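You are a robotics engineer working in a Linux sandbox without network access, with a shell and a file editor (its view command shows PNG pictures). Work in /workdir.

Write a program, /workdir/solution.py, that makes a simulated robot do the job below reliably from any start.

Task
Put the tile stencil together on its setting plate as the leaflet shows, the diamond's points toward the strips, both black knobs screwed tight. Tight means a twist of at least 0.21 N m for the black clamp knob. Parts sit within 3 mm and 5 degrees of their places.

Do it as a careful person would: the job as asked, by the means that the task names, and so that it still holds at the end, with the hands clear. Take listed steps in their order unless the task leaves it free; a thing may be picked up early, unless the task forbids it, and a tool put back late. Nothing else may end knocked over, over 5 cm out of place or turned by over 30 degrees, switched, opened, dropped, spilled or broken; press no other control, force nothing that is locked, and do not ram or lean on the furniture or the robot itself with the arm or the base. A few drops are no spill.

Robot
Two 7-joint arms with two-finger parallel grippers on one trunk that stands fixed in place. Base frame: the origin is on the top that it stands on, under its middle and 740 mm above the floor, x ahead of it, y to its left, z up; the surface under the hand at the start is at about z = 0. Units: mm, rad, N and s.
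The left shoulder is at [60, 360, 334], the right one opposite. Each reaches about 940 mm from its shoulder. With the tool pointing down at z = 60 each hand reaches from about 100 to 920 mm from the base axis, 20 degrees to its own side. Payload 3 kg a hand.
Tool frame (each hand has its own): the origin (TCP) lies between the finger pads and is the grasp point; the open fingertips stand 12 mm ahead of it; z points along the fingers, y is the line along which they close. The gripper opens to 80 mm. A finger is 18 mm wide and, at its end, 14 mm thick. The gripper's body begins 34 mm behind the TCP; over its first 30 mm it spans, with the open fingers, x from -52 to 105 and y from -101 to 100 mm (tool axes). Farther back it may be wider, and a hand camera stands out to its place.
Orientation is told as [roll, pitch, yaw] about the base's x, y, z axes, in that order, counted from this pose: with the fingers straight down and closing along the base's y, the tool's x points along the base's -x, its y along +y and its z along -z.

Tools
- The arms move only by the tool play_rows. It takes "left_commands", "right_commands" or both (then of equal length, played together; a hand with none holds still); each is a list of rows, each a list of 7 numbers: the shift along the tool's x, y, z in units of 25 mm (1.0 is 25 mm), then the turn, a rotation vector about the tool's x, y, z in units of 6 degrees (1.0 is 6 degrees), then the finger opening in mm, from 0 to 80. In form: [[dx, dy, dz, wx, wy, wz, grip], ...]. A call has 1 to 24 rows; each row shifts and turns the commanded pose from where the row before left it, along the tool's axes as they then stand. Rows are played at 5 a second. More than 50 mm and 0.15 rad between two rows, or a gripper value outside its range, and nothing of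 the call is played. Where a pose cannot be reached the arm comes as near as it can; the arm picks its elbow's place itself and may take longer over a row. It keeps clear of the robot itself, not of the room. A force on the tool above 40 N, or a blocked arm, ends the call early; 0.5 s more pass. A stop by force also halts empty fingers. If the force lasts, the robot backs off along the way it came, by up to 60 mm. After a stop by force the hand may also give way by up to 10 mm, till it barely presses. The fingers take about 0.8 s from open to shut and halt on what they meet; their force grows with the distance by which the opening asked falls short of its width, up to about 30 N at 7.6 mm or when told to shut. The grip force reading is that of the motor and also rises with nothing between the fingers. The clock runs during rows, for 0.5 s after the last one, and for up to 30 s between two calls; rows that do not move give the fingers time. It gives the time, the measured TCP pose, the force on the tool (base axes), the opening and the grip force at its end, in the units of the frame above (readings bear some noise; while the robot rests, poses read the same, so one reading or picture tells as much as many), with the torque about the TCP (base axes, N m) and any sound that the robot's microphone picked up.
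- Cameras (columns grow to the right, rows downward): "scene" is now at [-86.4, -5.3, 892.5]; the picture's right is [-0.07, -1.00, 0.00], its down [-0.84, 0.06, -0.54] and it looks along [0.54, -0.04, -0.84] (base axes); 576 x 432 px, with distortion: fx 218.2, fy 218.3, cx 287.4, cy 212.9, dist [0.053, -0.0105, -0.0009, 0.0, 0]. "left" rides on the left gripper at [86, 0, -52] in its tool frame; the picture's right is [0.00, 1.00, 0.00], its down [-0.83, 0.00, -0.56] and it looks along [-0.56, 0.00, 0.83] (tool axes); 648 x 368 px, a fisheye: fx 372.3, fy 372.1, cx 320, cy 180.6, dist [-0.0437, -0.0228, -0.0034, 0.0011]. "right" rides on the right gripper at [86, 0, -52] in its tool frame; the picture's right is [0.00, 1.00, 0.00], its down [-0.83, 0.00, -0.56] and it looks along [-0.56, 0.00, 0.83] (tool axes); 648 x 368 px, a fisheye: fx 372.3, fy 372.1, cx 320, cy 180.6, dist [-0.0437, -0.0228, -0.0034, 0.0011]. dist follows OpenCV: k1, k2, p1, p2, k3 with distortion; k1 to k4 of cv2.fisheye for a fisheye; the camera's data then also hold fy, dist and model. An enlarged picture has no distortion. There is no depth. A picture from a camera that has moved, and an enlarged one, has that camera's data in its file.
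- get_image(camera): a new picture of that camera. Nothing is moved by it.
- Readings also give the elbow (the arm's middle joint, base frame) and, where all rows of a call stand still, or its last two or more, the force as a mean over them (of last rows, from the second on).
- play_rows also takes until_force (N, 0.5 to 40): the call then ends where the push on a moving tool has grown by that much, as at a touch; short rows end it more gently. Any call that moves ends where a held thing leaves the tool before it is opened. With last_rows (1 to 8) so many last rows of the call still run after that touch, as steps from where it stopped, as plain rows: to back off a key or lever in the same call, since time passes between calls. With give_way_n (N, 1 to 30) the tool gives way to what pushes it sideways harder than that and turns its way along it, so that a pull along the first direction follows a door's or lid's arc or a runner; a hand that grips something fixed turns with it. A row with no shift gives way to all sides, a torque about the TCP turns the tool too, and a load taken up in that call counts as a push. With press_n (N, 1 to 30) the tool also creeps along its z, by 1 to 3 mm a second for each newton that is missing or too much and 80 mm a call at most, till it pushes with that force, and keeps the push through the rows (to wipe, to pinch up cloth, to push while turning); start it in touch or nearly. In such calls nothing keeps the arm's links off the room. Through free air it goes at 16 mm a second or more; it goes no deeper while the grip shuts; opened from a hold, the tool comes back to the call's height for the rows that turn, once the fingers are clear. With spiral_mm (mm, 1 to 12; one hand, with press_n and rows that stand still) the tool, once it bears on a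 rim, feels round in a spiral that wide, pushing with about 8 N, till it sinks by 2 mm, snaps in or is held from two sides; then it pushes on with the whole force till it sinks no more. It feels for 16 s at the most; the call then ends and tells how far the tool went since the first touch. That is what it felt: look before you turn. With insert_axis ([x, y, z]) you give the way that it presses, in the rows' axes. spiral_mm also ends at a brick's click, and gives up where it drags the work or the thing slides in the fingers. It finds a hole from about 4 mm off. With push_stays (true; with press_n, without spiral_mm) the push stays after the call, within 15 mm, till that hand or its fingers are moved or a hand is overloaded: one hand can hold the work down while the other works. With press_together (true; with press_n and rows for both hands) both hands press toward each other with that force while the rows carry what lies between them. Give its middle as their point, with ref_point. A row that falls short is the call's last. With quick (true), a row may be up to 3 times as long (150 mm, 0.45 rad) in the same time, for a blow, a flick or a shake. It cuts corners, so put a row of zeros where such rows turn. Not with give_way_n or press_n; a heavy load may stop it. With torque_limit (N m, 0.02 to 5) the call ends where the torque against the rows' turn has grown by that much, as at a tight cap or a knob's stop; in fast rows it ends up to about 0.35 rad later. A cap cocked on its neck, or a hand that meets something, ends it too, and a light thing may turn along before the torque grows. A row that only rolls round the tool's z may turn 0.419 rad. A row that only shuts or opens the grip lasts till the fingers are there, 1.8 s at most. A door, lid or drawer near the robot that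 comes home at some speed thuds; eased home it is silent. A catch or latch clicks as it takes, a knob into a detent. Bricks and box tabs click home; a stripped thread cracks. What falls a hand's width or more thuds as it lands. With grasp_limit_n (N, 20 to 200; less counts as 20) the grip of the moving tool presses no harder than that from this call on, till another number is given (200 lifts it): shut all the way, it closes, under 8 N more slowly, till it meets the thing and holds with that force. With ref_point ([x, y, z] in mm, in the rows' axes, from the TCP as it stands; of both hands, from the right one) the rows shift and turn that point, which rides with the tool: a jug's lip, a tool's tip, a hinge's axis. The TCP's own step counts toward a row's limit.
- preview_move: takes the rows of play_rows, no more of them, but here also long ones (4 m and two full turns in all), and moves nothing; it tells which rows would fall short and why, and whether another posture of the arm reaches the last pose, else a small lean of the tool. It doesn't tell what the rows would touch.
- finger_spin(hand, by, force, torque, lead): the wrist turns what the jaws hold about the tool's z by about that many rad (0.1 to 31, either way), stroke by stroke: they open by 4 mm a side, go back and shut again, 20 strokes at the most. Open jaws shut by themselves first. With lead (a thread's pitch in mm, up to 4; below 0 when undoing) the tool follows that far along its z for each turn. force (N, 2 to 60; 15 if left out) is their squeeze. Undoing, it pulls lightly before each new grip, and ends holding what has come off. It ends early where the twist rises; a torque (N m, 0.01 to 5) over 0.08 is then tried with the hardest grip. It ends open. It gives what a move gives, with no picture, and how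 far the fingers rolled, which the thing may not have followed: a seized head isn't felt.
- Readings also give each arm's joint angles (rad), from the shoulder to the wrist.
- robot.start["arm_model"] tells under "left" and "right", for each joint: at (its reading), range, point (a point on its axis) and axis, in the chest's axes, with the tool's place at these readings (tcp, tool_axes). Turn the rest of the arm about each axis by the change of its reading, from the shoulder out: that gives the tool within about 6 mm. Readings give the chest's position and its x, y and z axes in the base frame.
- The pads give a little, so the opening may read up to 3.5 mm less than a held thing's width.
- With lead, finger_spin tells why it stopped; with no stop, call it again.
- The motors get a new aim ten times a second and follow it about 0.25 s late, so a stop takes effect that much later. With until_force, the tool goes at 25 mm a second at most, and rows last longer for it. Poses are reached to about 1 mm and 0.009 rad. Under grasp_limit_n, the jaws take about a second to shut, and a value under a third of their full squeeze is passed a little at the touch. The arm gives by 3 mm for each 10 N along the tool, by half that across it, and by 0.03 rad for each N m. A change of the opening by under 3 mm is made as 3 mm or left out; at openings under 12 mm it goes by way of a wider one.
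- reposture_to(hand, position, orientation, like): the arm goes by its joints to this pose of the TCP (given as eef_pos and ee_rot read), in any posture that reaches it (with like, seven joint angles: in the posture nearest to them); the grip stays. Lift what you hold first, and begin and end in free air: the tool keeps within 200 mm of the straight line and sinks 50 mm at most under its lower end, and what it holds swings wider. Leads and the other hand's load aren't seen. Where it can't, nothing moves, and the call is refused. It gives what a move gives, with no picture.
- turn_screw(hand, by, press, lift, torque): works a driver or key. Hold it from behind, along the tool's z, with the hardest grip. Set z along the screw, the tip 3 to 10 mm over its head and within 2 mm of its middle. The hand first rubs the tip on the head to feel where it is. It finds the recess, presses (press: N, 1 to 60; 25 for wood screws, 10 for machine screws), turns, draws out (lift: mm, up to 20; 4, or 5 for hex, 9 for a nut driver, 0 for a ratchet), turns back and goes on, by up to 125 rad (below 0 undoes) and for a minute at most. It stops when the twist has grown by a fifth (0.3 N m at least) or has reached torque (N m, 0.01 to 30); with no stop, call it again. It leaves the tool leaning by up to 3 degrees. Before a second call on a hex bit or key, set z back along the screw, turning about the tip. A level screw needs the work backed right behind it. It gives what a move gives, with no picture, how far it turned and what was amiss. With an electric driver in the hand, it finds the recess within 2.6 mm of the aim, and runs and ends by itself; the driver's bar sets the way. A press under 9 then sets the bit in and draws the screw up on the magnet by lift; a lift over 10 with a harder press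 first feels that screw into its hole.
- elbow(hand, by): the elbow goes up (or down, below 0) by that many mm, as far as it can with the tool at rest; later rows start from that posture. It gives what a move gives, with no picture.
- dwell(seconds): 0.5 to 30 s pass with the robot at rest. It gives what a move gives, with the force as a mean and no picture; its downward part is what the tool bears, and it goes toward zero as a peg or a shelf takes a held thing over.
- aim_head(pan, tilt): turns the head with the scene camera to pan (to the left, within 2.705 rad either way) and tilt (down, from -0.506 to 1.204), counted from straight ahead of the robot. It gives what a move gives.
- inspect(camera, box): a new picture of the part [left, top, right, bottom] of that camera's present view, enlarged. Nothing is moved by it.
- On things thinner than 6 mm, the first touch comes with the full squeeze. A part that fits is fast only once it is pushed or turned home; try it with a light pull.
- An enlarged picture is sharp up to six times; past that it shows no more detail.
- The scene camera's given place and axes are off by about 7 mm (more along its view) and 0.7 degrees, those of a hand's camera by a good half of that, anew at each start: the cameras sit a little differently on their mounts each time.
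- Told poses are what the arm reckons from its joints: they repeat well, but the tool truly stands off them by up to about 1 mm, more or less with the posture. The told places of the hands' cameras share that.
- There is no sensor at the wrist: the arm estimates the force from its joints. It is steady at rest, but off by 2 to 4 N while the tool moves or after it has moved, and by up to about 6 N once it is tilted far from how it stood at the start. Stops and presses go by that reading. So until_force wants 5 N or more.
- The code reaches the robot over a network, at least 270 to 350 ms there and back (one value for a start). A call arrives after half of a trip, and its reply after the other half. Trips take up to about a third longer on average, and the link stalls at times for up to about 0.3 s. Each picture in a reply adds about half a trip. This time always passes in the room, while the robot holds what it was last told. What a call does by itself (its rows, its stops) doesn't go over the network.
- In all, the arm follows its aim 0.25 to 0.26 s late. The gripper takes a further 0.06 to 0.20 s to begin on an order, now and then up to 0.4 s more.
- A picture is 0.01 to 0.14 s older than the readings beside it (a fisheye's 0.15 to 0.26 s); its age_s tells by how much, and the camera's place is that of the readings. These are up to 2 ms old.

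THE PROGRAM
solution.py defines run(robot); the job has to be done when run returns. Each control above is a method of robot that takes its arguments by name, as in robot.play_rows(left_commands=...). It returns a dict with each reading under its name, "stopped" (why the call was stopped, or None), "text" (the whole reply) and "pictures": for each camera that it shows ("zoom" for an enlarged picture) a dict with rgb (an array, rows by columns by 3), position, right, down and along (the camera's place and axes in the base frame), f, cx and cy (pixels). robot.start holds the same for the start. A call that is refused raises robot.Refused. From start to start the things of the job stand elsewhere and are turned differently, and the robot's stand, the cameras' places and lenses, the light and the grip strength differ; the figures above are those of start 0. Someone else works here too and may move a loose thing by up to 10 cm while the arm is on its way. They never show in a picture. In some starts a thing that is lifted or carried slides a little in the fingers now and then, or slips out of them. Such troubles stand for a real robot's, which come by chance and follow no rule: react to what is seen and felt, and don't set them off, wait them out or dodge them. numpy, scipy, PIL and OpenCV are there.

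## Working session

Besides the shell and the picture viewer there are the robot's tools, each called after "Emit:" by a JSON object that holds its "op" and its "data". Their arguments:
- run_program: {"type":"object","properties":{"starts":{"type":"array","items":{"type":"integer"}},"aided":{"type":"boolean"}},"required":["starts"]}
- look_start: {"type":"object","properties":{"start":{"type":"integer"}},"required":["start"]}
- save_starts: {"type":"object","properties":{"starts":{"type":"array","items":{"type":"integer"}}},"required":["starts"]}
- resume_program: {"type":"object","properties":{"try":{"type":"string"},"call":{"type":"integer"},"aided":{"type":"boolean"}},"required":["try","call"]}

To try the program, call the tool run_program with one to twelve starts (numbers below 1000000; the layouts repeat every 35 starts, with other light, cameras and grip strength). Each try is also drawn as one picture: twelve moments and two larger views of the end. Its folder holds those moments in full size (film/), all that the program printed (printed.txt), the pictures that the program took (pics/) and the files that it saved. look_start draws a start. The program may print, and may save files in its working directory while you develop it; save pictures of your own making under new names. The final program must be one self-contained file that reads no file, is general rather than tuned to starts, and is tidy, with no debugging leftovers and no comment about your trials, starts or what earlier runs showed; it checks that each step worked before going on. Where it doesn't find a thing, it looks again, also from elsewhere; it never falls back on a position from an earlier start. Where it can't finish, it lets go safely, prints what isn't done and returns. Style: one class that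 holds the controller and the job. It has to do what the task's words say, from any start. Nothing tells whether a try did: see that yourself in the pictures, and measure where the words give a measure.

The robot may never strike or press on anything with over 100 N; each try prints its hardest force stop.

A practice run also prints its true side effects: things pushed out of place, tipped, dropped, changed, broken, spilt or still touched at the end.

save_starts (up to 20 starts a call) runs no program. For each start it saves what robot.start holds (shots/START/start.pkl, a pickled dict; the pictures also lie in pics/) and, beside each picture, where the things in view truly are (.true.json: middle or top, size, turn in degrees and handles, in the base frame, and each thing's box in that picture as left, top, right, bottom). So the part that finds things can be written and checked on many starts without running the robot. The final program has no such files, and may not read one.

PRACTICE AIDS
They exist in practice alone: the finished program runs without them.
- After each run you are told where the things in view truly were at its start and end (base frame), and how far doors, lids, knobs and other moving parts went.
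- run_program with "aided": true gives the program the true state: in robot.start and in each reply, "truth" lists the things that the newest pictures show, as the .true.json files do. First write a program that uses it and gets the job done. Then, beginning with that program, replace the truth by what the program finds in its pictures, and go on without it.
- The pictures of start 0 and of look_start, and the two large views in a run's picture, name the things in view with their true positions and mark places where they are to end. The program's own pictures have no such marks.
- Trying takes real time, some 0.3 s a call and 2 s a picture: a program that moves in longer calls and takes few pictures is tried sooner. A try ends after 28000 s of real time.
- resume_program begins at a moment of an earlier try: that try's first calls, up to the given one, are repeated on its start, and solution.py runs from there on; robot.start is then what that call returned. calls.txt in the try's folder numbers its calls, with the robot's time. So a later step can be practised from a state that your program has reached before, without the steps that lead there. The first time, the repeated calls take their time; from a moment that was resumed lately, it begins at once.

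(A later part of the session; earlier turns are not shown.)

Emit:
{"op": "run_program", "data": {"starts": [84,91,93,105,106,107,108,109,110,111,112,113]}}

```text
start 84: the program ran to its end; ended at 1181 s after 449 calls; force stops 1, the hardest at 40 N; side effects: none; picture: runs/032_start84/film.png
truly, at the start (base frame, mm): setting plate middle [353.0, 150.0, 19.0], turned -90.0 degrees; stencil frame middle [428.0, -115.0, 31.0], turned -90.0 degrees; brass strip middle [248.0, 415.0, 23.0], turned -90.0 degrees; copper strip middle [303.0, 415.0, 23.0], turned -90.0 degrees; brass strip middle [413.0, 415.0, 23.0], turned -90.0 degrees; copper strip middle [358.0, 415.0, 23.0], turned -90.0 degrees; brass ring middle [149.0, -36.0, 11.0], turned 96.0 degrees; brass ring middle [303.0, -92.0, 23.0], turned -90.0 degrees; brass ring middle [251.0, -21.0, 23.0], turned 167.0 degrees; brass ring middle [231.0, -92.0, 23.0], turned -90.0 degrees; copper diamond middle [143.0, -203.0, 11.0], turned 84.0 degrees; stencil handle middle [456.0, 393.0, 37.0], turned -91.0 degrees; black clamp knob middle [178.0, -139.0, 11.0], turned -90.0 degrees; black clamp knob middle [260.0, -268.0, 22.0], turned 127.0 degrees; stencil leaflet middle [633.0, 125.0, 133.0], turned -90.0 degrees
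truly, at the end (base frame, mm): setting plate middle [352.0, 150.0, 19.0], turned -90.0 degrees; stencil frame middle [352.0, 150.0, 37.0], turned -90.0 degrees; brass strip middle [376.0, 150.0, 29.0], turned 90.0 degrees; copper strip middle [352.0, 126.0, 29.0], turned 180.0 degrees; brass strip middle [328.0, 150.0, 29.0], turned -90.0 degrees; copper strip middle [353.0, 174.0, 29.0], turned 180.0 degrees; brass ring middle [401.0, 102.0, 29.0], turned -113.0 degrees; brass ring middle [304.0, 199.0, 29.0], turned -101.0 degrees; brass ring middle [401.0, 198.0, 29.0], turned -152.0 degrees; brass ring middle [304.0, 102.0, 29.0], turned -96.0 degrees; copper diamond middle [352.0, 150.0, 29.0], turned -135.0 degrees; stencil handle middle [352.0, 149.0, 65.0], turned -90.0 degrees; black clamp knob middle [352.0, 62.0, 53.0], turned -16.0 degrees; black clamp knob middle [353.0, 238.0, 53.0], turned 113.0 degrees

start 91: the program ran to its end; ended at 1223 s after 468 calls; force stops 0; side effects: none; picture: runs/032_start91/film.png
truly, at the start (base frame, mm): setting plate middle [353.0, 50.0, 19.0], turned -90.0 degrees; stencil frame middle [428.0, -215.0, 31.0], turned -90.0 degrees; brass strip middle [248.0, 315.0, 23.0], turned -90.0 degrees; copper strip middle [303.0, 315.0, 23.0], turned -90.0 degrees; brass strip middle [413.0, 315.0, 23.0], turned -90.0 degrees; copper strip middle [358.0, 315.0, 23.0], turned -90.0 degrees; brass ring middle [303.0, -120.0, 23.0], turned -90.0 degrees; brass ring middle [303.0, -192.0, 23.0], turned -90.0 degrees; brass ring middle [231.0, -120.0, 23.0], turned -90.0 degrees; brass ring middle [166.0, -118.0, 11.0], turned -124.0 degrees; copper diamond middle [285.0, -307.0, 23.0], turned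 -6.0 degrees; stencil handle middle [548.0, 330.0, 34.0], turned -170.0 degrees; black clamp knob middle [169.0, -241.0, 10.0], turned 30.0 degrees; black clamp knob middle [221.0, -229.0, 22.0], turned 143.0 degrees; stencil leaflet middle [637.0, 23.0, 133.0], turned -89.0 degrees; stencil ware board middle [353.0, 50.0, 10.0], turned -90.0 degrees
truly, at the end (base frame, mm): setting plate middle [353.0, 50.0, 19.0], turned -90.0 degrees; stencil frame middle [353.0, 50.0, 37.0], turned -91.0 degrees; brass strip middle [377.0, 50.0, 29.0], turned -90.0 degrees; copper strip middle [352.0, 26.0, 29.0], turned 180.0 degrees; brass strip middle [329.0, 50.0, 29.0], turned -90.0 degrees; copper strip middle [353.0, 74.0, 29.0], turned 0.0 degrees; brass ring middle [304.0, 99.0, 29.0], turned -115.0 degrees; brass ring middle [400.0, 99.0, 29.0], turned -118.0 degrees; brass ring middle [303.0, 2.0, 29.0], turned -135.0 degrees; brass ring middle [400.0, 3.0, 29.0], turned -132.0 degrees; copper diamond middle [352.0, 51.0, 29.0], turned 45.0 degrees; stencil handle middle [353.0, 51.0, 65.0], turned -91.0 degrees; black clamp knob middle [352.0, -38.0, 53.0], turned 179.0 degrees; black clamp knob middle [354.0, 138.0, 53.0], turned -94.0 degrees
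Setback: the fingers missed the ring

start 93: the program ran to its end; ended at 1249 s after 472 calls; force stops 0; side effects: none; picture: runs/032_start93/film.png
truly, at the start (base frame, mm): setting plate middle [337.0, 161.0, 19.0], turned 71.0 degrees; stencil frame middle [464.0, -185.0, 31.0], turned -93.0 degrees; brass strip middle [248.0, 415.0, 23.0], turned -90.0 degrees; copper strip middle [303.0, 415.0, 23.0], turned -90.0 degrees; brass strip middle [413.0, 415.0, 23.0], turned -90.0 degrees; copper strip middle [358.0, 415.0, 23.0], turned -90.0 degrees; brass ring middle [303.0, -20.0, 23.0], turned -90.0 degrees; brass ring middle [303.0, -92.0, 23.0], turned -90.0 degrees; brass ring middle [158.0, -40.0, 11.0], turned 33.0 degrees; brass ring middle [169.0, -113.0, 17.0], turned -17.0 degrees; copper diamond middle [303.0, -165.0, 23.0], turned -62.0 degrees; stencil handle middle [476.0, 480.0, 37.0], turned -111.0 degrees; black clamp knob middle [245.0, -281.0, 13.0], turned 97.0 degrees; black clamp knob middle [221.0, -217.0, 22.0], turned 80.0 degrees; stencil leaflet middle [647.0, 166.0, 133.0], turned -90.0 degrees; stencil ware board middle [353.0, 150.0, 10.0], turned -90.0 degrees
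truly, at the end (base frame, mm): setting plate middle [337.0, 161.0, 19.0], turned 71.0 degrees; stencil frame middle [337.0, 161.0, 37.0], turned -109.0 degrees; brass strip middle [359.0, 153.0, 29.0], turned 71.0 degrees; copper strip middle [329.0, 139.0, 29.0], turned 160.0 degrees; brass strip middle [314.0, 169.0, 29.0], turned 71.0 degrees; copper strip middle [345.0, 184.0, 29.0], turned -19.0 degrees; brass ring middle [275.0, 132.0, 29.0], turned -37.0 degrees; brass ring middle [398.0, 191.0, 29.0], turned -38.0 degrees; brass ring middle [366.0, 100.0, 29.0], turned -157.0 degrees; brass ring middle [308.0, 223.0, 29.0], turned -4.0 degrees; copper diamond middle [337.0, 161.0, 29.0], turned -64.0 degrees; stencil handle middle [337.0, 162.0, 65.0], turned 71.0 degrees; black clamp knob middle [308.0, 78.0, 53.0], turned 171.0 degrees; black clamp knob middle [366.0, 244.0, 53.0], turned -127.0 degrees
Setback: the left arm did not get through: stopped in row 8 (left hand): the held thing left the tool; the commanded pose is now the measured one

start 105: the program ran to its end; ended at 1157 s after 461 calls; force stops 0; side effects: none; picture: runs/032_start105/film.png
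truly, at the start (base frame, mm): setting plate middle [385.0, 156.0, 19.0], turned -10.0 degrees; stencil frame middle [460.0, -216.0, 30.0], turned -12.0 degrees; brass strip middle [248.0, 415.0, 23.0], turned -90.0 degrees; copper strip middle [303.0, 415.0, 23.0], turned -90.0 degrees; brass strip middle [413.0, 415.0, 23.0], turned -90.0 degrees; copper strip middle [358.0, 415.0, 23.0], turned -90.0 degrees; brass ring middle [239.0, -85.0, 23.0], turned -23.0 degrees; brass ring middle [303.0, -92.0, 23.0], turned -90.0 degrees; brass ring middle [249.0, -20.0, 23.0], turned -94.0 degrees; brass ring middle [159.0, -33.0, 11.0], turned 54.0 degrees; copper diamond middle [165.0, -142.0, 17.0], turned 44.0 degrees; stencil handle middle [559.0, 431.0, 33.0], turned 18.0 degrees; black clamp knob middle [184.0, -279.0, 11.0], turned -112.0 degrees; black clamp knob middle [242.0, -170.0, 22.0], turned -172.0 degrees; stencil leaflet middle [639.0, 156.0, 133.0], turned -92.0 degrees; stencil ware board middle [353.0, 150.0, 10.0], turned -90.0 degrees
truly, at the end (base frame, mm): setting plate middle [385.0, 156.0, 19.0], turned -10.0 degrees; stencil frame middle [385.0, 156.0, 37.0], turned 79.0 degrees; brass strip middle [408.0, 152.0, 29.0], turned 80.0 degrees; copper strip middle [381.0, 132.0, 29.0], turned 170.0 degrees; brass strip middle [361.0, 160.0, 29.0], turned -100.0 degrees; copper strip middle [389.0, 180.0, 29.0], turned -10.0 degrees; brass ring middle [440.0, 196.0, 29.0], turned 37.0 degrees; brass ring middle [346.0, 212.0, 29.0], turned -65.0 degrees; brass ring middle [329.0, 117.0, 29.0], turned -100.0 degrees; brass ring middle [425.0, 99.0, 29.0], turned -116.0 degrees; copper diamond middle [385.0, 156.0, 29.0], turned -54.0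 degrees; stencil handle middle [384.0, 156.0, 65.0], turned 80.0 degrees; black clamp knob middle [369.0, 69.0, 53.0], turned -15.0 degrees; black clamp knob middle [401.0, 243.0, 53.0], turned 179.0 degrees

start 106: the program ran to its end; ended at 1112 s after 421 calls; force stops 0; side effects: none; picture: runs/032_start106/film.png
truly, at the start (base frame, mm): setting plate middle [353.0, 150.0, 19.0], turned -90.0 degrees; stencil frame middle [475.0, -187.0, 31.0], turned 156.0 degrees; brass strip middle [248.0, 415.0, 23.0], turned -90.0 degrees; copper strip middle [303.0, 415.0, 23.0], turned -90.0 degrees; brass strip middle [413.0, 415.0, 23.0], turned -90.0 degrees; copper strip middle [358.0, 415.0, 23.0], turned -90.0 degrees; brass ring middle [267.0, -26.0, 23.0], turned -5.0 degrees; brass ring middle [303.0, -92.0, 23.0], turned -90.0 degrees; brass ring middle [204.0, 3.0, 23.0], turned 77.0 degrees; brass ring middle [231.0, -92.0, 23.0], turned -90.0 degrees; copper diamond middle [291.0, -157.0, 23.0], turned -78.0 degrees; stencil handle middle [478.0, 415.0, 37.0], turned -90.0 degrees; black clamp knob middle [161.0, -200.0, 10.0], turned -77.0 degrees; black clamp knob middle [191.0, -261.0, 22.0], turned 102.0 degrees; stencil leaflet middle [636.0, 157.0, 133.0], turned -91.0 degrees
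truly, at the end (base frame, mm): setting plate middle [353.0, 150.0, 19.0], turned -90.0 degrees; stencil frame middle [353.0, 150.0, 37.0], turned -90.0 degrees; brass strip middle [377.0, 150.0, 29.0], turned 90.0 degrees; copper strip middle [353.0, 126.0, 29.0], turned 180.0 degrees; brass strip middle [329.0, 150.0, 29.0], turned -90.0 degrees; copper strip middle [353.0, 174.0, 29.0], turned 0.0 degrees; brass ring middle [305.0, 102.0, 29.0], turned -9.0 degrees; brass ring middle [305.0, 199.0, 29.0], turned -67.0 degrees; brass ring middle [401.0, 199.0, 29.0], turned 118.0 degrees; brass ring middle [401.0, 102.0, 29.0], turned -94.0 degrees; copper diamond middle [353.0, 151.0, 29.0], turned 135.0 degrees; stencil handle middle [353.0, 151.0, 65.0], turned 90.0 degrees; black clamp knob middle [353.0, 238.0, 53.0], turned 54.0 degrees; black clamp knob middle [352.0, 62.0, 53.0], turned -150.0 degrees

start 107: the program ran to its end; ended at 1231 s after 487 calls; force stops 0; side effects: none; picture: runs/032_start107/film.png
truly, at the start (base frame, mm): setting plate middle [353.0, 100.0, 19.0], turned -90.0 degrees; stencil frame middle [437.0, -283.0, 31.0], turned -88.0 degrees; brass strip middle [248.0, 365.0, 23.0], turned -90.0 degrees; copper strip middle [303.0, 365.0, 23.0], turned -90.0 degrees; brass strip middle [413.0, 365.0, 23.0], turned -90.0 degrees; copper strip middle [358.0, 365.0, 23.0], turned -90.0 degrees; brass ring middle [303.0, -70.0, 23.0], turned -90.0 degrees; brass ring middle [164.0, -121.0, 11.0], turned 65.0 degrees; brass ring middle [131.0, -44.0, 11.0], turned -59.0 degrees; brass ring middle [252.0, -165.0, 23.0], turned 77.0 degrees; copper diamond middle [265.0, -314.0, 23.0], turned -3.0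 degrees; stencil handle middle [478.0, 365.0, 37.0], turned -90.0 degrees; black clamp knob middle [309.0, -126.0, 22.0], turned -178.0 degrees; black clamp knob middle [142.0, -212.0, 10.0], turned 20.0 degrees; stencil leaflet middle [637.0, 116.0, 133.0], turned -89.0 degrees; stencil ware board middle [353.0, 100.0, 10.0], turned -90.0 degrees
truly, at the end (base frame, mm): setting plate middle [353.0, 100.0, 19.0], turned -90.0 degrees; stencil frame middle [353.0, 100.0, 37.0], turned -91.0 degrees; brass strip middle [377.0, 100.0, 29.0], turned 90.0 degrees; copper strip middle [353.0, 124.0, 29.0], turned 0.0 degrees; brass strip middle [329.0, 100.0, 29.0], turned -90.0 degrees; copper strip middle [353.0, 76.0, 29.0], turned 0.0 degrees; brass ring middle [304.0, 149.0, 29.0], turned 135.0 degrees; brass ring middle [401.0, 52.0, 29.0], turned 81.0 degrees; brass ring middle [401.0, 148.0, 29.0], turned -82.0 degrees; brass ring middle [304.0, 53.0, 29.0], turned 54.0 degrees; copper diamond middle [352.0, 101.0, 29.0], turned 134.0 degrees; stencil handle middle [353.0, 100.0, 65.0], turned -91.0 degrees; black clamp knob middle [354.0, 188.0, 53.0], turned 95.0 degrees; black clamp knob middle [352.0, 12.0, 53.0], turned 138.0 degrees
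Setback: the handle is not where it was

start 108: the program ran to its end; ended at 1312 s after 504 calls; force stops 0; side effects: none; picture: runs/032_start108/film.png
truly, at the start (base frame, mm): setting plate middle [353.0, 100.0, 19.0], turned -90.0 degrees; stencil frame middle [386.0, -319.0, 31.0], turned 97.0 degrees; brass strip middle [248.0, 365.0, 23.0], turned -90.0 degrees; copper strip middle [303.0, 365.0, 23.0], turned -90.0 degrees; brass strip middle [413.0, 365.0, 23.0], turned -90.0 degrees; copper strip middle [358.0, 365.0, 23.0], turned -90.0 degrees; brass ring middle [271.0, -49.0, 23.0], turned -146.0 degrees; brass ring middle [303.0, -142.0, 23.0], turned -90.0 degrees; brass ring middle [196.0, -41.0, 23.0], turned 173.0 degrees; brass ring middle [217.0, -149.0, 23.0], turned -47.0 degrees; copper diamond middle [249.0, -243.0, 23.0], turned 122.0 degrees; stencil handle middle [513.0, 441.0, 37.0], turned -92.0 degrees; black clamp knob middle [141.0, -239.0, 10.0], turned 94.0 degrees; black clamp knob middle [212.0, -304.0, 22.0], turned -123.0 degrees; stencil leaflet middle [643.0, 114.0, 133.0], turned -89.0 degrees; stencil ware board middle [353.0, 100.0, 10.0], turned -90.0 degrees
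truly, at the end (base frame, mm): setting plate middle [353.0, 100.0, 19.0], turned -90.0 degrees; stencil frame middle [353.0, 100.0, 37.0], turned 90.0 degrees; brass strip middle [329.0, 100.0, 29.0], turned -90.0 degrees; copper strip middle [353.0, 124.0, 29.0], turned 0.0 degrees; brass strip middle [377.0, 100.0, 29.0], turned -90.0 degrees; copper strip middle [353.0, 76.0, 29.0], turned 0.0 degrees; brass ring middle [401.0, 52.0, 29.0], turned 83.0 degrees; brass ring middle [402.0, 149.0, 29.0], turned -95.0 degrees; brass ring middle [305.0, 52.0, 29.0], turned 179.0 degrees; brass ring middle [305.0, 149.0, 29.0], turned -62.0 degrees; copper diamond middle [353.0, 100.0, 29.0], turned 135.0 degrees; stencil handle middle [353.0, 100.0, 65.0], turned 90.0 degrees; black clamp knob middle [353.0, 188.0, 53.0], turned 135.0 degrees; black clamp knob middle [353.0, 12.0, 53.0], turned 19.0 degrees
Setback: the right arm did not get through: stopped in row 8 (right hand): the held thing left the tool; the commanded pose is now the measured one

start 109: the program ran to its end; ended at 1291 s after 468 calls; force stops 0; side effects: none; picture: runs/032_start109/film.png
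truly, at the start (base frame, mm): setting plate middle [353.0, 150.0, 19.0], turned -90.0 degrees; stencil frame middle [434.0, -206.0, 31.0], turned 172.0 degrees; brass strip middle [248.0, 415.0, 23.0], turned -90.0 degrees; copper strip middle [303.0, 415.0, 23.0], turned -90.0 degrees; brass strip middle [413.0, 415.0, 23.0], turned -90.0 degrees; copper strip middle [358.0, 415.0, 23.0], turned -90.0 degrees; brass ring middle [299.0, 3.0, 23.0], turned -113.0 degrees; brass ring middle [272.0, -96.0, 23.0], turned 50.0 degrees; brass ring middle [178.0, -14.0, 19.0], turned -168.0 degrees; brass ring middle [171.0, -99.0, 18.0], turned -21.0 degrees; copper diamond middle [176.0, -178.0, 18.0], turned -86.0 degrees; stencil handle middle [559.0, 472.0, 25.0], turned -107.0 degrees; black clamp knob middle [262.0, -193.0, 22.0], turned -72.0 degrees; black clamp knob middle [158.0, -262.0, 10.0], turned -134.0 degrees; stencil leaflet middle [635.0, 150.0, 133.0], turned -90.0 degrees; stencil ware board middle [353.0, 150.0, 10.0], turned -90.0 degrees
truly, at the end (base frame, mm): setting plate middle [353.0, 150.0, 19.0], turned -90.0 degrees; stencil frame middle [353.0, 150.0, 37.0], turned -90.0 degrees; brass strip middle [377.0, 150.0, 29.0], turned 90.0 degrees; copper strip middle [353.0, 126.0, 29.0], turned 180.0 degrees; brass strip middle [329.0, 150.0, 29.0], turned -90.0 degrees; copper strip middle [353.0, 174.0, 29.0], turned 0.0 degrees; brass ring middle [304.0, 199.0, 29.0], turned -167.0 degrees; brass ring middle [401.0, 199.0, 29.0], turned 50.0 degrees; brass ring middle [401.0, 102.0, 29.0], turned -154.0 degrees; brass ring middle [304.0, 102.0, 29.0], turned -45.0 degrees; copper diamond middle [353.0, 150.0, 29.0], turned -135.0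 degrees; stencil handle middle [352.0, 151.0, 65.0], turned 90.0 degrees; black clamp knob middle [353.0, 238.0, 53.0], turned 87.0 degrees; black clamp knob middle [352.0, 62.0, 53.0], turned -24.0 degrees
Setback: the left arm did not get through: stopped in row 7 (left hand): the held thing left the tool; the commanded pose is now the measured one
Setback: the ring is not where it was

start 110: the program ran to its end; ended at 1168 s after 475 calls; force stops 0; side effects: none; picture: runs/032_start110/film.png
truly, at the start (base frame, mm): setting plate middle [397.0, 19.0, 19.0], turned 11.0 degrees; stencil frame middle [428.0, -215.0, 31.0], turned -90.0 degrees; brass strip middle [248.0, 315.0, 23.0], turned -90.0 degrees; copper strip middle [303.0, 315.0, 23.0], turned -90.0 degrees; brass strip middle [413.0, 315.0, 23.0], turned -90.0 degrees; copper strip middle [358.0, 315.0, 23.0], turned -90.0 degrees; brass ring middle [232.0, -98.0, 23.0], turned 161.0 degrees; brass ring middle [227.0, -183.0, 23.0], turned -65.0 degrees; brass ring middle [153.0, -197.0, 11.0], turned -132.0 degrees; brass ring middle [143.0, -99.0, 11.0], turned -153.0 degrees; copper diamond middle [295.0, -265.0, 23.0], turned 150.0 degrees; stencil handle middle [475.0, 392.0, 37.0], turned 107.0 degrees; black clamp knob middle [171.0, -265.0, 10.0], turned 102.0 degrees; black clamp knob middle [218.0, -274.0, 22.0], turned 12.0 degrees; stencil leaflet middle [635.0, 50.0, 133.0], turned -90.0 degrees; stencil ware board middle [353.0, 50.0, 10.0], turned -90.0 degrees
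truly, at the end (base frame, mm): setting plate middle [396.0, 19.0, 19.0], turned 11.0 degrees; stencil frame middle [396.0, 19.0, 37.0], turned -79.0 degrees; brass strip middle [420.0, 24.0, 29.0], turned -79.0 degrees; copper strip middle [392.0, 43.0, 29.0], turned 11.0 degrees; brass strip middle [372.0, 15.0, 29.0], turned -79.0 degrees; copper strip middle [401.0, -4.0, 29.0], turned -169.0 degrees; brass ring middle [339.0, 58.0, 29.0], turned 106.0 degrees; brass ring middle [358.0, -37.0, 29.0], turned -81.0 degrees; brass ring middle [452.0, -19.0, 29.0], turned 24.0 degrees; brass ring middle [434.0, 76.0, 29.0], turned -146.0 degrees; copper diamond middle [396.0, 20.0, 29.0], turned 146.0 degrees; stencil handle middle [396.0, 20.0, 65.0], turned -79.0 degrees; black clamp knob middle [413.0, -67.0, 53.0], turned -101.0 degrees; black clamp knob middle [379.0, 106.0, 53.0], turned 128.0 degrees
Setback: the fingers missed the ring

start 111: the program ran to its end; ended at 1159 s after 442 calls; force stops 0; side effects: none; picture: runs/032_start111/film.png
truly, at the start (base frame, mm): setting plate middle [355.0, 162.0, 19.0], turned 83.0 degrees; stencil frame middle [412.0, -172.0, 31.0], turned 177.0 degrees; brass strip middle [248.0, 415.0, 23.0], turned -90.0 degrees; copper strip middle [303.0, 415.0, 23.0], turned -90.0 degrees; brass strip middle [413.0, 415.0, 23.0], turned -90.0 degrees; copper strip middle [358.0, 415.0, 23.0], turned -90.0 degrees; brass ring middle [303.0, -20.0, 23.0], turned -90.0 degrees; brass ring middle [178.0, -7.0, 19.0], turned 90.0 degrees; brass ring middle [145.0, -105.0, 11.0], turned -84.0 degrees; brass ring middle [236.0, -75.0, 23.0], turned 23.0 degrees; copper diamond middle [211.0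, -143.0, 23.0], turned -81.0 degrees; stencil handle middle [545.0, 427.0, 34.0], turned -177.0 degrees; black clamp knob middle [132.0, -168.0, 10.0], turned 117.0 degrees; black clamp knob middle [266.0, -177.0, 22.0], turned 119.0 degrees; stencil leaflet middle [638.0, 150.0, 133.0], turned -88.0 degrees; stencil ware board middle [353.0, 150.0, 10.0], turned -90.0 degrees
truly, at the end (base frame, mm): setting plate middle [355.0, 162.0, 19.0], turned 82.0 degrees; stencil frame middle [355.0, 162.0, 37.0], turned -97.0 degrees; brass strip middle [379.0, 159.0, 29.0], turned 82.0 degrees; copper strip middle [352.0, 138.0, 29.0], turned 172.0 degrees; brass strip middle [331.0, 165.0, 29.0], turned -98.0 degrees; copper strip middle [358.0, 186.0, 29.0], turned -8.0 degrees; brass ring middle [313.0, 217.0, 29.0], turned -81.0 degrees; brass ring middle [397.0, 109.0, 29.0], turned -112.0 degrees; brass ring middle [301.0, 121.0, 29.0], turned 82.0 degrees; brass ring middle [409.0, 204.0, 29.0], turned 77.0 degrees; copper diamond middle [355.0, 163.0, 29.0], turned 37.0 degrees; stencil handle middle [354.0, 163.0, 65.0], turned -98.0 degrees; black clamp knob middle [343.0, 75.0, 53.0], turned 172.0 degrees; black clamp knob middle [366.0, 250.0, 53.0], turned 89.0 degrees

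start 112: the program ran to its end; ended at 1233 s after 488 calls; force stops 0; side effects: none; picture: runs/032_start112/film.png
truly, at the start (base frame, mm): setting plate middle [330.0, 61.0, 19.0], turned 11.0 degrees; stencil frame middle [430.0, -194.0, 31.0], turned -93.0 degrees; brass strip middle [248.0, 315.0, 23.0], turned -90.0 degrees; copper strip middle [303.0, 315.0, 23.0], turned -90.0 degrees; brass strip middle [413.0, 315.0, 23.0], turned -90.0 degrees; copper strip middle [358.0, 315.0, 23.0], turned -90.0 degrees; brass ring middle [293.0, -191.0, 23.0], turned -8.0 degrees; brass ring middle [140.0, -87.0, 11.0], turned -12.0 degrees; brass ring middle [166.0, -164.0, 11.0], turned 171.0 degrees; brass ring middle [231.0, -192.0, 23.0], turned -90.0 degrees; copper diamond middle [293.0, -253.0, 23.0], turned -89.0 degrees; stencil handle middle [478.0, 315.0, 37.0], turned -90.0 degrees; black clamp knob middle [208.0, -275.0, 22.0], turned -48.0 degrees; black clamp knob middle [278.0, -309.0, 22.0], turned 5.0 degrees; stencil leaflet middle [638.0, 32.0, 133.0], turned -92.0 degrees
truly, at the end (base frame, mm): setting plate middle [330.0, 61.0, 19.0], turned 11.0 degrees; stencil frame middle [330.0, 61.0, 37.0], turned -80.0 degrees; brass strip middle [306.0, 57.0, 29.0], turned -80.0 degrees; copper strip middle [334.0, 38.0, 29.0], turned 10.0 degrees; brass strip middle [353.0, 66.0, 29.0], turned -80.0 degrees; copper strip middle [325.0, 85.0, 29.0], turned 10.0 degrees; brass ring middle [291.0, 6.0, 29.0], turned -35.0 degrees; brass ring middle [386.0, 23.0, 29.0], turned -136.0 degrees; brass ring middle [273.0, 100.0, 29.0], turned 162.0 degrees; brass ring middle [368.0, 118.0, 29.0], turned -105.0 degrees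; copper diamond middle [330.0, 62.0, 29.0], turned 55.0 degrees; stencil handle middle [329.0, 62.0, 65.0], turned 100.0 degrees; black clamp knob middle [314.0, 148.0, 53.0], turned 89.0 degrees; black clamp knob middle [345.0, -25.0, 53.0], turned 145.0 degrees
Setback: the left arm did not get through: stopped in row 8 (left hand): the held thing left the tool; the commanded pose is now the measured one
Setback: the left arm did not get through: stopped in row 7 (left hand): the held thing left the tool; the commanded pose is now the measured one

start 113: the program ran to its end; ended at 1194 s after 440 calls; force stops 0; side effects: none; picture: runs/032_start113/film.png
truly, at the start (base frame, mm): setting plate middle [353.0, 150.0, 19.0], turned -90.0 degrees; stencil frame middle [493.0, -158.0, 31.0], turned -173.0 degrees; brass strip middle [248.0, 415.0, 23.0], turned -90.0 degrees; copper strip middle [303.0, 415.0, 23.0], turned -90.0 degrees; brass strip middle [413.0, 415.0, 23.0], turned -90.0 degrees; copper strip middle [358.0, 415.0, 23.0], turned -90.0 degrees; brass ring middle [132.0, -4.0, 11.0], turned -102.0 degrees; brass ring middle [303.0, -92.0, 23.0], turned -90.0 degrees; brass ring middle [284.0, -25.0, 23.0], turned 146.0 degrees; brass ring middle [178.0, -69.0, 19.0], turned -6.0 degrees; copper diamond middle [241.0, -163.0, 23.0], turned -168.0 degrees; stencil handle middle [480.0, 491.0, 37.0], turned 81.0 degrees; black clamp knob middle [171.0, -218.0, 10.0], turned 33.0 degrees; black clamp knob middle [266.0, -250.0, 22.0], turned -128.0 degrees; stencil leaflet middle [639.0, 162.0, 133.0], turned -88.0 degrees; stencil ware board middle [353.0, 150.0, 10.0], turned -90.0 degrees
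truly, at the end (base frame, mm): setting plate middle [353.0, 150.0, 19.0], turned -90.0 degrees; stencil frame middle [353.0, 150.0, 37.0], turned -91.0 degrees; brass strip middle [377.0, 149.0, 29.0], turned 89.0 degrees; copper strip middle [353.0, 126.0, 29.0], turned 179.0 degrees; brass strip middle [329.0, 150.0, 29.0], turned -91.0 degrees; copper strip middle [353.0, 174.0, 29.0], turned -1.0 degrees; brass ring middle [401.0, 101.0, 29.0], turned 102.0 degrees; brass ring middle [304.0, 102.0, 29.0], turned -85.0 degrees; brass ring middle [402.0, 198.0, 29.0], turned 164.0 degrees; brass ring middle [305.0, 198.0, 29.0], turned -5.0 degrees; copper diamond middle [352.0, 149.0, 29.0], turned 135.0 degrees; stencil handle middle [354.0, 150.0, 65.0], turned 89.0 degrees; black clamp knob middle [352.0, 62.0, 53.0], turned 4.0 degrees; black clamp knob middle [354.0, 238.0, 53.0], turned -154.0 degrees
```

```bash
cd /workdir; sed -n 1,420p core.py
```

```text
"""Assembles the tile stencil on its setting plate.

Parts are found by colour and shape, and measured by fitting the edges of their
models to the pictures. Lengths are in mm, angles in rad, poses are 4 x 4 matrices.
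"""
import heapq
import itertools
from types import SimpleNamespace as Record

import cv2
import numpy as np
from scipy.optimize import least_squares
from scipy.spatial import cKDTree
from scipy.spatial.transform import Rotation

# ---------------------------------------------------------------- poses

X, Y, Z = np.eye(3)
TOOL_DOWN = np.diag([-1.0, 1.0, -1.0])
inv = np.linalg.inv
norm = np.linalg.norm


def turn(vector):
    return cv2.Rodrigues(np.asarray(vector, float))[0]


def turn_of(rotation):
    return Rotation.from_matrix(rotation[:3, :3]).as_rotvec()


def pose(place=(0, 0, 0), rotation=None):
    result = np.eye(4)
    result[:3, 3] = place
    if rotation is not None:
        result[:3, :3] = rotation
    return result


def flat(x, y, z, yaw=0.0):
    return pose((x, y, z), turn(Z * yaw))


def apply(transform, points):
    return np.asarray(points) @ transform[:3, :3].T + transform[:3, 3]


def unit(vectors):
    return vectors / np.maximum(norm(vectors, axis=-1, keepdims=True), 1e-9)


def yaw_of(transform):
    return np.arctan2(transform[1, 0], transform[0, 0])


def tilt_of(transform):
    return np.arccos(np.clip(transform[2, 2], -1, 1))


def nudged(transform, step, centre):
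    """Shifts a pose by step[:3] and turns it by step[3:] about a centre, in base axes."""
    rotation = turn(step[3:])
    return pose(centre + step[:3] - rotation @ centre, rotation) @ transform


def offset(a, b, point):
    """The shift of a point of the body, and the body's turn, from pose a to pose b."""
    return np.r_[apply(b, point) - apply(a, point), turn_of(b @ inv(a))]


def apart(a, b):
    """The distance and the angle between two poses."""
    change = inv(a) @ b
    return norm(change[:3, 3]), norm(turn_of(change))


def alike(a, b, distance, angle):
    return max(np.divide(apart(a, b), (distance, angle))) < 1


def raised(transform, height):
    return pose(Z * height) @ transform


def covariance(axes, spreads):
    """Three spreads of place and three of turn along the axes of a pose, as a covariance in base axes."""
    both = np.kron(np.eye(2), axes[:3, :3])
    return both @ np.diag(np.square(spreads)) @ both.T


def blend(a, b, share):
    rotation = a[:3, :3] @ turn(turn_of(inv(a) @ b) * share)
    return pose(a[:3, 3] + share * (b[:3, 3] - a[:3, 3]), rotation)


# ---------------------------------------------------------------- shapes

def prism(outline, low, high, place=np.eye(4)):
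    """The faces of an outline drawn out along z."""
    outline = np.array(outline, float)
    if cv2.contourArea(outline.astype(np.float32), True) < 0:
        outline = outline[::-1]
    bottom, top = (np.c_[outline, np.full(len(outline), z)] for z in (low, high))
    sides = [np.array([bottom[i - 1], bottom[i], top[i], top[i - 1]]) for i in range(len(outline))]
    return [apply(place, face) for face in [bottom[::-1], top] + sides]


def block(xs, ys, zs):
    return prism([(xs[0], ys[0]), (xs[1], ys[0]), (xs[1], ys[1]), (xs[0], ys[1])], *zs)


def wall(outline, near, far, yaw=0.0):
    """An upright outline in x and z that fills y from near to far, then turned about z."""
    return prism(outline, -far, -near, flat(0, 0, 0, yaw) @ pose(rotation=turn(X * np.pi / 2)))


def lathe(profile, sides, x=0.0, phase=0.0):
    """The faces of an anticlockwise outline in radius and height, swept round z."""
    angles = phase + np.arange(sides) * 2 * np.pi / sides
    rims = [np.c_[x + r * np.cos(angles), r * np.sin(angles), np.full(sides, z)] for r, z in profile]
    faces = []
    for k, i in itertools.product(range(len(rims)), range(sides)):
        faces.append(np.array([rims[k - 1][i - 1], rims[k - 1][i], rims[k][i], rims[k][i - 1]]))
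    return faces


def triangles_of(face, normal):
    """Cuts a flat polygon into triangles by clipping its ears."""
    corners, result = list(face), []
    while len(corners) > 3:
        for i in range(len(corners)):
            ear = np.array([corners[i - 2], corners[i - 1], corners[i]])
            inward = np.cross(normal, np.roll(ear, -1, 0) - ear)
            depth = np.array(corners) @ inward.T - (inward * ear).sum(1)
            covered = (depth > -1e-6).all(1) & ((np.abs(depth) < 1e-6).sum(1) < 2)
            if inward[0] @ (ear[2] - ear[0]) > 1e-6 and not covered.any():
                break
        result.append(ear)
        del corners[i - 1]
    return result + [np.array(corners)]


def mesh(*pieces, spacing=2.0, least=1):
    """Triangles, edge samples and surface samples of (colour, faces) pieces."""
    triangles, colours, edges = [], [], []
    for colour, faces in pieces:
        sides = {}
        for face in faces:
            face = face[norm(face - np.roll(face, 1, 0), axis=1) > 1e-6]
            if len(face) < 3:
                continue
            normal = unit(np.cross(face, np.roll(face, -1, 0)).sum(0))
            cut = triangles_of(face, normal)
            triangles += cut
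            colours += [colour] * len(cut)
            for a, b in zip(face, np.roll(face, -1, 0)):
                sides.setdefault(tuple(sorted((tuple(a.round(3)), tuple(b.round(3))))), []).append(normal)
        for ends, normals in sides.items():
            a, b = np.array(ends)
            bend = normals[0] @ normals[-1]
            if bend < 0.9999:
                count = max(least, round(norm(b - a) / spacing))
                edges += [np.r_[a + (b - a) * (i + 0.5) / count, unit(b - a), normals[0], normals[-1], bend < 0.8]
                          for i in range(count)]
    triangles, edges = np.array(triangles), np.array(edges)
    across = np.cross(triangles[:, 1] - triangles[:, 0], triangles[:, 2] - triangles[:, 0])
    area = np.cumsum(norm(across, axis=1)) / 2
    count = int(area[-1] / (1.5 * spacing) ** 2)
    owner = np.searchsorted(area, (np.arange(count) + 0.5) * area[-1] / count)
    u, v = np.sqrt(np.arange(count) * 0.7548777 % 1), np.arange(count) * 0.5698403 % 1
    skin = np.einsum('nk,nkd->nd', np.c_[1 - u, u * (1 - v), u * v], triangles[owner])
    corners = np.unique(triangles.reshape(-1, 3).round(3), axis=0)
    centre = (corners.min(0) + corners.max(0)) / 2
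    return Record(triangles=triangles, edge=edges[:, :3], tangent=edges[:, 3:6],
                  flanks=edges[:, 6:12].reshape(-1, 2, 3), sharp=edges[:, 12] > 0, skin=skin,
                  skin_normal=unit(across)[owner], skin_colour=np.array(colours)[owner],
                  cloud=np.r_[skin, edges[:, :3]], corners=corners, centre=centre,
                  radius=norm(corners - centre, axis=1).max())


# ---------------------------------------------------------------- the kit

HEIGHT = 22.0        # of the frame, the strips, the rings and the diamond
PLATE_TOP = 6.0
STRIP_AT = 24.0      # from the stencil's middle to a strip
CELL_AT = 48.25      # from the stencil's middle to a corner cell
STUD_AT = 88.0
STUD_TOP = 38.0
BAR = 4.0            # thickness of the handle's bar
KNOB_TOP = 19.0
BOARD_TOP = 12.0
OVERTURNED = pose(Z * HEIGHT, turn(X * np.pi))


def notches(level, floor):
    """The outline of two chamfered notches in an edge at z = level, from -x to +x."""
    lead = level + 1.25 * np.sign(floor - level)
    shape = [(-3.1, level), (-1.9, lead), (-1.9, floor), (1.9, floor), (1.9, lead), (3.1, level)]
    return [(x + side * STRIP_AT, z) for side in (-1, 1) for x, z in shape]


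def strip_faces(tab, lower, upper):
    end = [(69.3, 0), (70.5, 1.2), (70.5, tab), (75, tab), (75, HEIGHT)]
    return wall(lower + end + upper[::-1] + [(-x, z) for x, z in end[::-1]], -1.5, 1.5)


def frame_pieces():
    pieces = []
    for side in (0, np.pi):
        for yaw, half, floor in ((side, 75, 14.7), (side + np.pi / 2, 71, 6.7)):
            outline = [(half, HEIGHT), (half, 0), (-half, 0), (-half, HEIGHT)] + notches(HEIGHT, floor)
            pieces.append(('brass', wall(outline, 71, 75, yaw)))
        sign = np.cos(side)
        pieces.append(('brass', block((75 * sign, 98 * sign), (-9.9, 9.9), (15.5, HEIGHT))))
        stud = [(0, HEIGHT), (3, HEIGHT), (3, STUD_TOP - 1.5), (2, STUD_TOP), (0, STUD_TOP)]
        pieces.append(('white', lathe(stud, 16, STUD_AT * sign)))
    return pieces


def plate_pieces():
    pieces = [('white', block((-105, 105), (-105, 105), (0, PLATE_TOP)))]
    lug = [(76, PLATE_TOP), (87, PLATE_TOP), (87, 14), (78.2, 14), (76, 11.5)]
    for quarter, at in itertools.product(range(4), (-56.1, 56.1)):
        pieces.append(('white', wall(lug, at - 9, at + 9, quarter * np.pi / 2)))
    return pieces


def handle_pieces():
    pieces = [('brass', block((-98, 98), (-9.85, 9.85), (0.2, BAR)))]
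    grip = [(0, BAR), (9, BAR), (9, 16), (14, 24.5), (14, 45), (10, 50), (0, 50)]
    pieces.append(('brass', lathe(grip, 20)))
    hole = [(0, BAR - 0.1), (3.6, BAR - 0.1), (3.6, BAR + 0.01), (0, BAR + 0.01)]
    return pieces + [('black', lathe(hole, 16, x)) for x in (-STUD_AT, STUD_AT)]


def tube(outer, inner, low, high, sides, phase=0.0):
    return lathe([(inner, low), (outer, low), (outer, high), (inner, high)], sides, phase=phase)


MODELS = {
    'board': mesh(('board', block((-165, 165), (-420, 420), (0, BOARD_TOP))), spacing=5.0),
    'leaflet': mesh(('white', wall([(0, 0), (1, 0), (154, 265), (153, 265)], -210, 210)), spacing=5.0),
    'holder': mesh(*[('brass', block((x - 8, x + 8), (y - 3, y + 3), (0, 7))) for x in (-50, 50) for y in (-5, 5)]),
    'plate': mesh(*plate_pieces()),
    'frame': mesh(*frame_pieces()),
    'brass strip': mesh(('brass', strip_faces(7.0, [], notches(HEIGHT, 10.7))), spacing=2.0, least=4),
    'copper strip': mesh(('copper', strip_faces(15.0, notches(0, 11.3), [])), spacing=2.0, least=4),
    'ring': mesh(('brass', tube(22, 19.35, 0, HEIGHT, 32)), spacing=1.5),
    'diamond': mesh(('copper', tube(15.5 * 2 ** 0.5, 12.55 * 2 ** 0.5, 0, HEIGHT, 4, np.pi / 4)), spacing=1.5),
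    'handle': mesh(*handle_pieces(), spacing=1.5),
    'knob': mesh(('black', tube(14, 3.4, 8, KNOB_TOP, 12)), ('brass', tube(8, 3.4, 0, 8, 16)), spacing=1.0),
}


# ---------------------------------------------------------------- pictures

def make_view(picture, camera, blockers=()):
    """A picture with the pose of its camera and the triangles that block its sight."""
    rgb = picture['rgb'].astype(np.float32)
    corner = 1.0 if picture.get('model') == 'fisheye' else 0.5
    return Record(rgb=cv2.GaussianBlur(rgb, (0, 0), 0.7), camera=camera, eye=camera[:3, 3],
                  focal=np.array([picture['f'], picture.get('fy', picture['f'])]),
                  middle=np.array([picture['cx'], picture['cy']]) - corner, size=np.array(rgb.shape[1::-1]),
                  lens=picture.get('model'), dist=picture.get('dist'), blockers=list(blockers),
                  wood=None, colours=None)


def camera_of(picture):
    axes = np.c_[picture['right'], picture['down'], picture['along']]
    return pose(picture['position'], Rotation.from_matrix(axes).as_matrix())


def stitched(pictures):
    """Joins enlarged pictures of one camera at rest, evening out their exposure."""
    focal = np.mean([p['f'] for p in pictures])
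    spans = [(np.array([(0, 0), p['rgb'].shape[1::-1]]) - (p['cx'], p['cy'])) * focal / p['f'] for p in pictures]
    low, high = np.min(spans, (0, 1)), np.max(spans, (0, 1))
    size = tuple((high - low).astype(int))
    total = np.zeros((*size[::-1], 4), np.float32)
    for picture, span in zip(pictures, spans):
        scale = focal / picture['f']
        warp = np.c_[np.eye(2) * scale, span[0] - low + (scale - 1) / 2]
        layer = np.dstack([picture['rgb'], np.ones(picture['rgb'].shape[:2])]).astype(np.float32)
        layer = cv2.warpAffine(layer, warp, size)
        shared = (layer[..., 3] > 0.99) & (total[..., 3] > 0.99)
        if shared.any():
            layer[..., :3] *= np.median((total[shared, :3] / total[shared, 3:] + 1) / (layer[shared, :3] + 1), 0)
        total += layer
    total[total[..., 3] < 0.01] = 70, 130, 70, 1   # the gaps get a colour that no part has
    return dict(pictures[0], rgb=total[..., :3] / total[..., 3:], f=focal, cx=-low[0], cy=-low[1])


def project(view, points):
    local = (points - view.eye) @ view.camera[:3, :3]
    plane = local[..., :2] / np.maximum(local[..., 2:], 1.0)
    if view.lens == 'fisheye':
        radius = np.maximum(norm(plane, axis=-1, keepdims=True), 1e-9)
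        angle = np.arctan(radius)
        plane = plane * angle * np.polyval([*view.dist[::-1], 1], np.minimum(angle, 1.2) ** 2) / radius
    elif view.lens:
        squared = np.minimum((plane ** 2).sum(-1, keepdims=True), 4.0)
        plane = plane * np.polyval([view.dist[1], view.dist[0], 1], squared)
    return plane * view.focal + view.middle


def in_picture(view, pixels, margin=3):
    return ((pixels > margin) & (pixels < view.size - 1 - margin)).all(-1)


def sample(image, pixels):
    """Image values at a two-dimensional array of pixel places."""
    return cv2.remap(image, pixels.astype(np.float32), None, cv2.INTER_LINEAR, borderMode=cv2.BORDER_REPLICATE)


def hidden(eye, points, triangles):
    """Which of the points lie behind one of the triangles, seen from the eye."""
    rays = (points - eye).astype(np.float32)
    if not len(rays):
        return np.zeros(0, bool)
    a, b, c = (triangles - eye).astype(np.float32).transpose(1, 0, 2)
    normal = np.cross(b - a, c - a)
    front = (normal * a).sum(1) < 0
    a, b, c, normal = a[front], b[front], c[front], normal[front]
    rays *= 1 - 0.5 / norm(rays, axis=1, keepdims=True)
    hit = rays @ normal.T < (normal * a).sum(1)
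    for first, second in ((a, b), (b, c), (c, a)):
        hit &= rays @ np.cross(first, second).T <= 0
    return hit.any(1)


def thinned(items, most):
    return items[np.linspace(0, len(items) - 1, min(most, len(items))).astype(int)]


def seen_edges(view, model, place, others, most=600):
    """The indices of the model's edge samples that the view shows."""
    points = apply(place, model.edge)
    facing = np.einsum('nkd,nd->nk', model.flanks, (view.eye - points) @ place[:3, :3]) > 0
    keep = np.where(model.sharp, facing.any(1), facing[:, 0] != facing[:, 1])
    chosen = thinned(np.flatnonzero(keep & in_picture(view, project(view, points))), most)
    triangles = np.concatenate([apply(place, model.triangles), *others, *view.blockers])
    return chosen[~hidden(view.eye, points[chosen], triangles)]


def edge_matches(view, model, place, others, reach):
    """For each visible edge sample, the picture's strongest edges within reach (mm) across it."""
    chosen = seen_edges(view, model, place, others)
    if len(chosen) < 8:
        return None
    points = apply(place, model.edge[chosen])
    pixels = project(view, points)
    along = unit(project(view, points + 0.1 * model.tangent[chosen] @ place[:3, :3].T) - pixels)
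    across = along[:, ::-1] * (1, -1)
    scale = view.focal[0] / norm(points - view.eye, axis=1)
    half = int(np.clip(2 * reach * np.median(scale), 8, 120))
    line = pixels[:, None] + across[:, None] * (np.arange(-half - 2, half + 3) / 2)[None, :, None]
    profile = sum(sample(view.rgb, line + along[:, None] * shift) for shift in (-1.5, 0, 1.5)) / 3
    slope = norm(profile[:, 4:] - profile[:, :-4], axis=2)
    left, peak, right = slope[:, :-2], slope[:, 1:-1], slope[:, 2:]
    contrast = peak / (25 + profile[:, 3:-3].mean(2))
    strength = np.where((peak > left) & (peak >= right), contrast ** 2 / (contrast ** 2 + 0.15 ** 2), 0)
    strength *= np.minimum(1, 3 * peak / (peak.max(1, keepdims=True) + 1e-6))
    shift = (np.arange(1 - half, half) + (left - right) / np.minimum(2 * (left + right - 2 * peak), -1e-6)) / 2
    best = np.argsort(-strength, axis=1)[:, :4]
    return Record(view=view, local=model.edge[chosen], across=across, scale=scale,
                  target=(pixels * across).sum(1)[:, None] + np.take_along_axis(shift, best, 1),
                  strength=np.take_along_axis(strength, best, 1))


def fit(model, place, views, others, reach, sigma, prior=None):
    """Moves a model until its edges lie on those of the pictures.

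    sigma tells how far it may stand off the prior pose: six spreads in base axes, or their
    covariance. The result holds the pose and the share of edges that were met.
    """
    prior = place if prior is None else prior
    stiffness = inv(sigma if np.ndim(sigma) == 2 else np.diag(np.square(sigma)))
    result = Record(pose=place, met=0.0, count=0)
    for widths in (reach * np.geomspace(0.6, 0.2, 6), reach * np.geomspace(0.25, 0.03, 7)):
        matches = [m for m in (edge_matches(v, model, place, others, 2 * widths[0]) for v in views) if m]
        if not matches:
            return result
        for width in widths:
            centre = apply(place, model.centre)
            information, pull, met = np.zeros((6, 6)), np.zeros(6), []
            for m in matches:
                points = apply(place, m.local)
                spots = (project(m.view, points + 0.1 * np.eye(4, 3, -1)[:, None]) * m.across).sum(2)
                slope = (spots[1:] - spots[0]).T / 0.1
                jacobian = np.c_[slope, np.cross(points - centre, slope)]
                miss = m.target - spots[0][:, None]
                spread = np.hypot(width * m.scale, 0.6)
                weight = m.strength * np.exp(-0.5 * (miss / spread[:, None]) ** 2)
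                weight /= (0.2 + weight.sum(1, keepdims=True)) * 9 * spread[:, None] ** 2
                information += jacobian.T @ (jacobian * weight.sum(1)[:, None])
                pull += jacobian.T @ (weight * miss).sum(1)
                met.append((m.strength * np.exp(-0.5 * (miss / np.hypot(0.2 * m.scale, 0.6)[:, None]) ** 2)).max(1))
            step = np.linalg.solve(information + stiffness, pull + stiffness @ offset(place, prior, model.centre))
            place = nudged(place, step, centre)
        met = np.concatenate(met)
        result = Record(pose=place, met=met.mean(), count=len(met))
    return result


# ---------------------------------------------------------------- finding things

GROUND = np.mgrid[100:520:6, -500:600:6, 6:7].reshape(3, -1).T   # spots on the table in front of the robot
WOOD = (0.3, 0.3)                                                # the board's tint without a colour cast


def ramp(values, zero, one):
    return np.clip((values - zero) / (one - zero), 0, 1)


def tint_of(rgb):
    """How much more red than green, and green than blue, there is in colours."""
    return -np.diff(np.log(rgb + 4), axis=-1)


def rgb_at(view, points):
```

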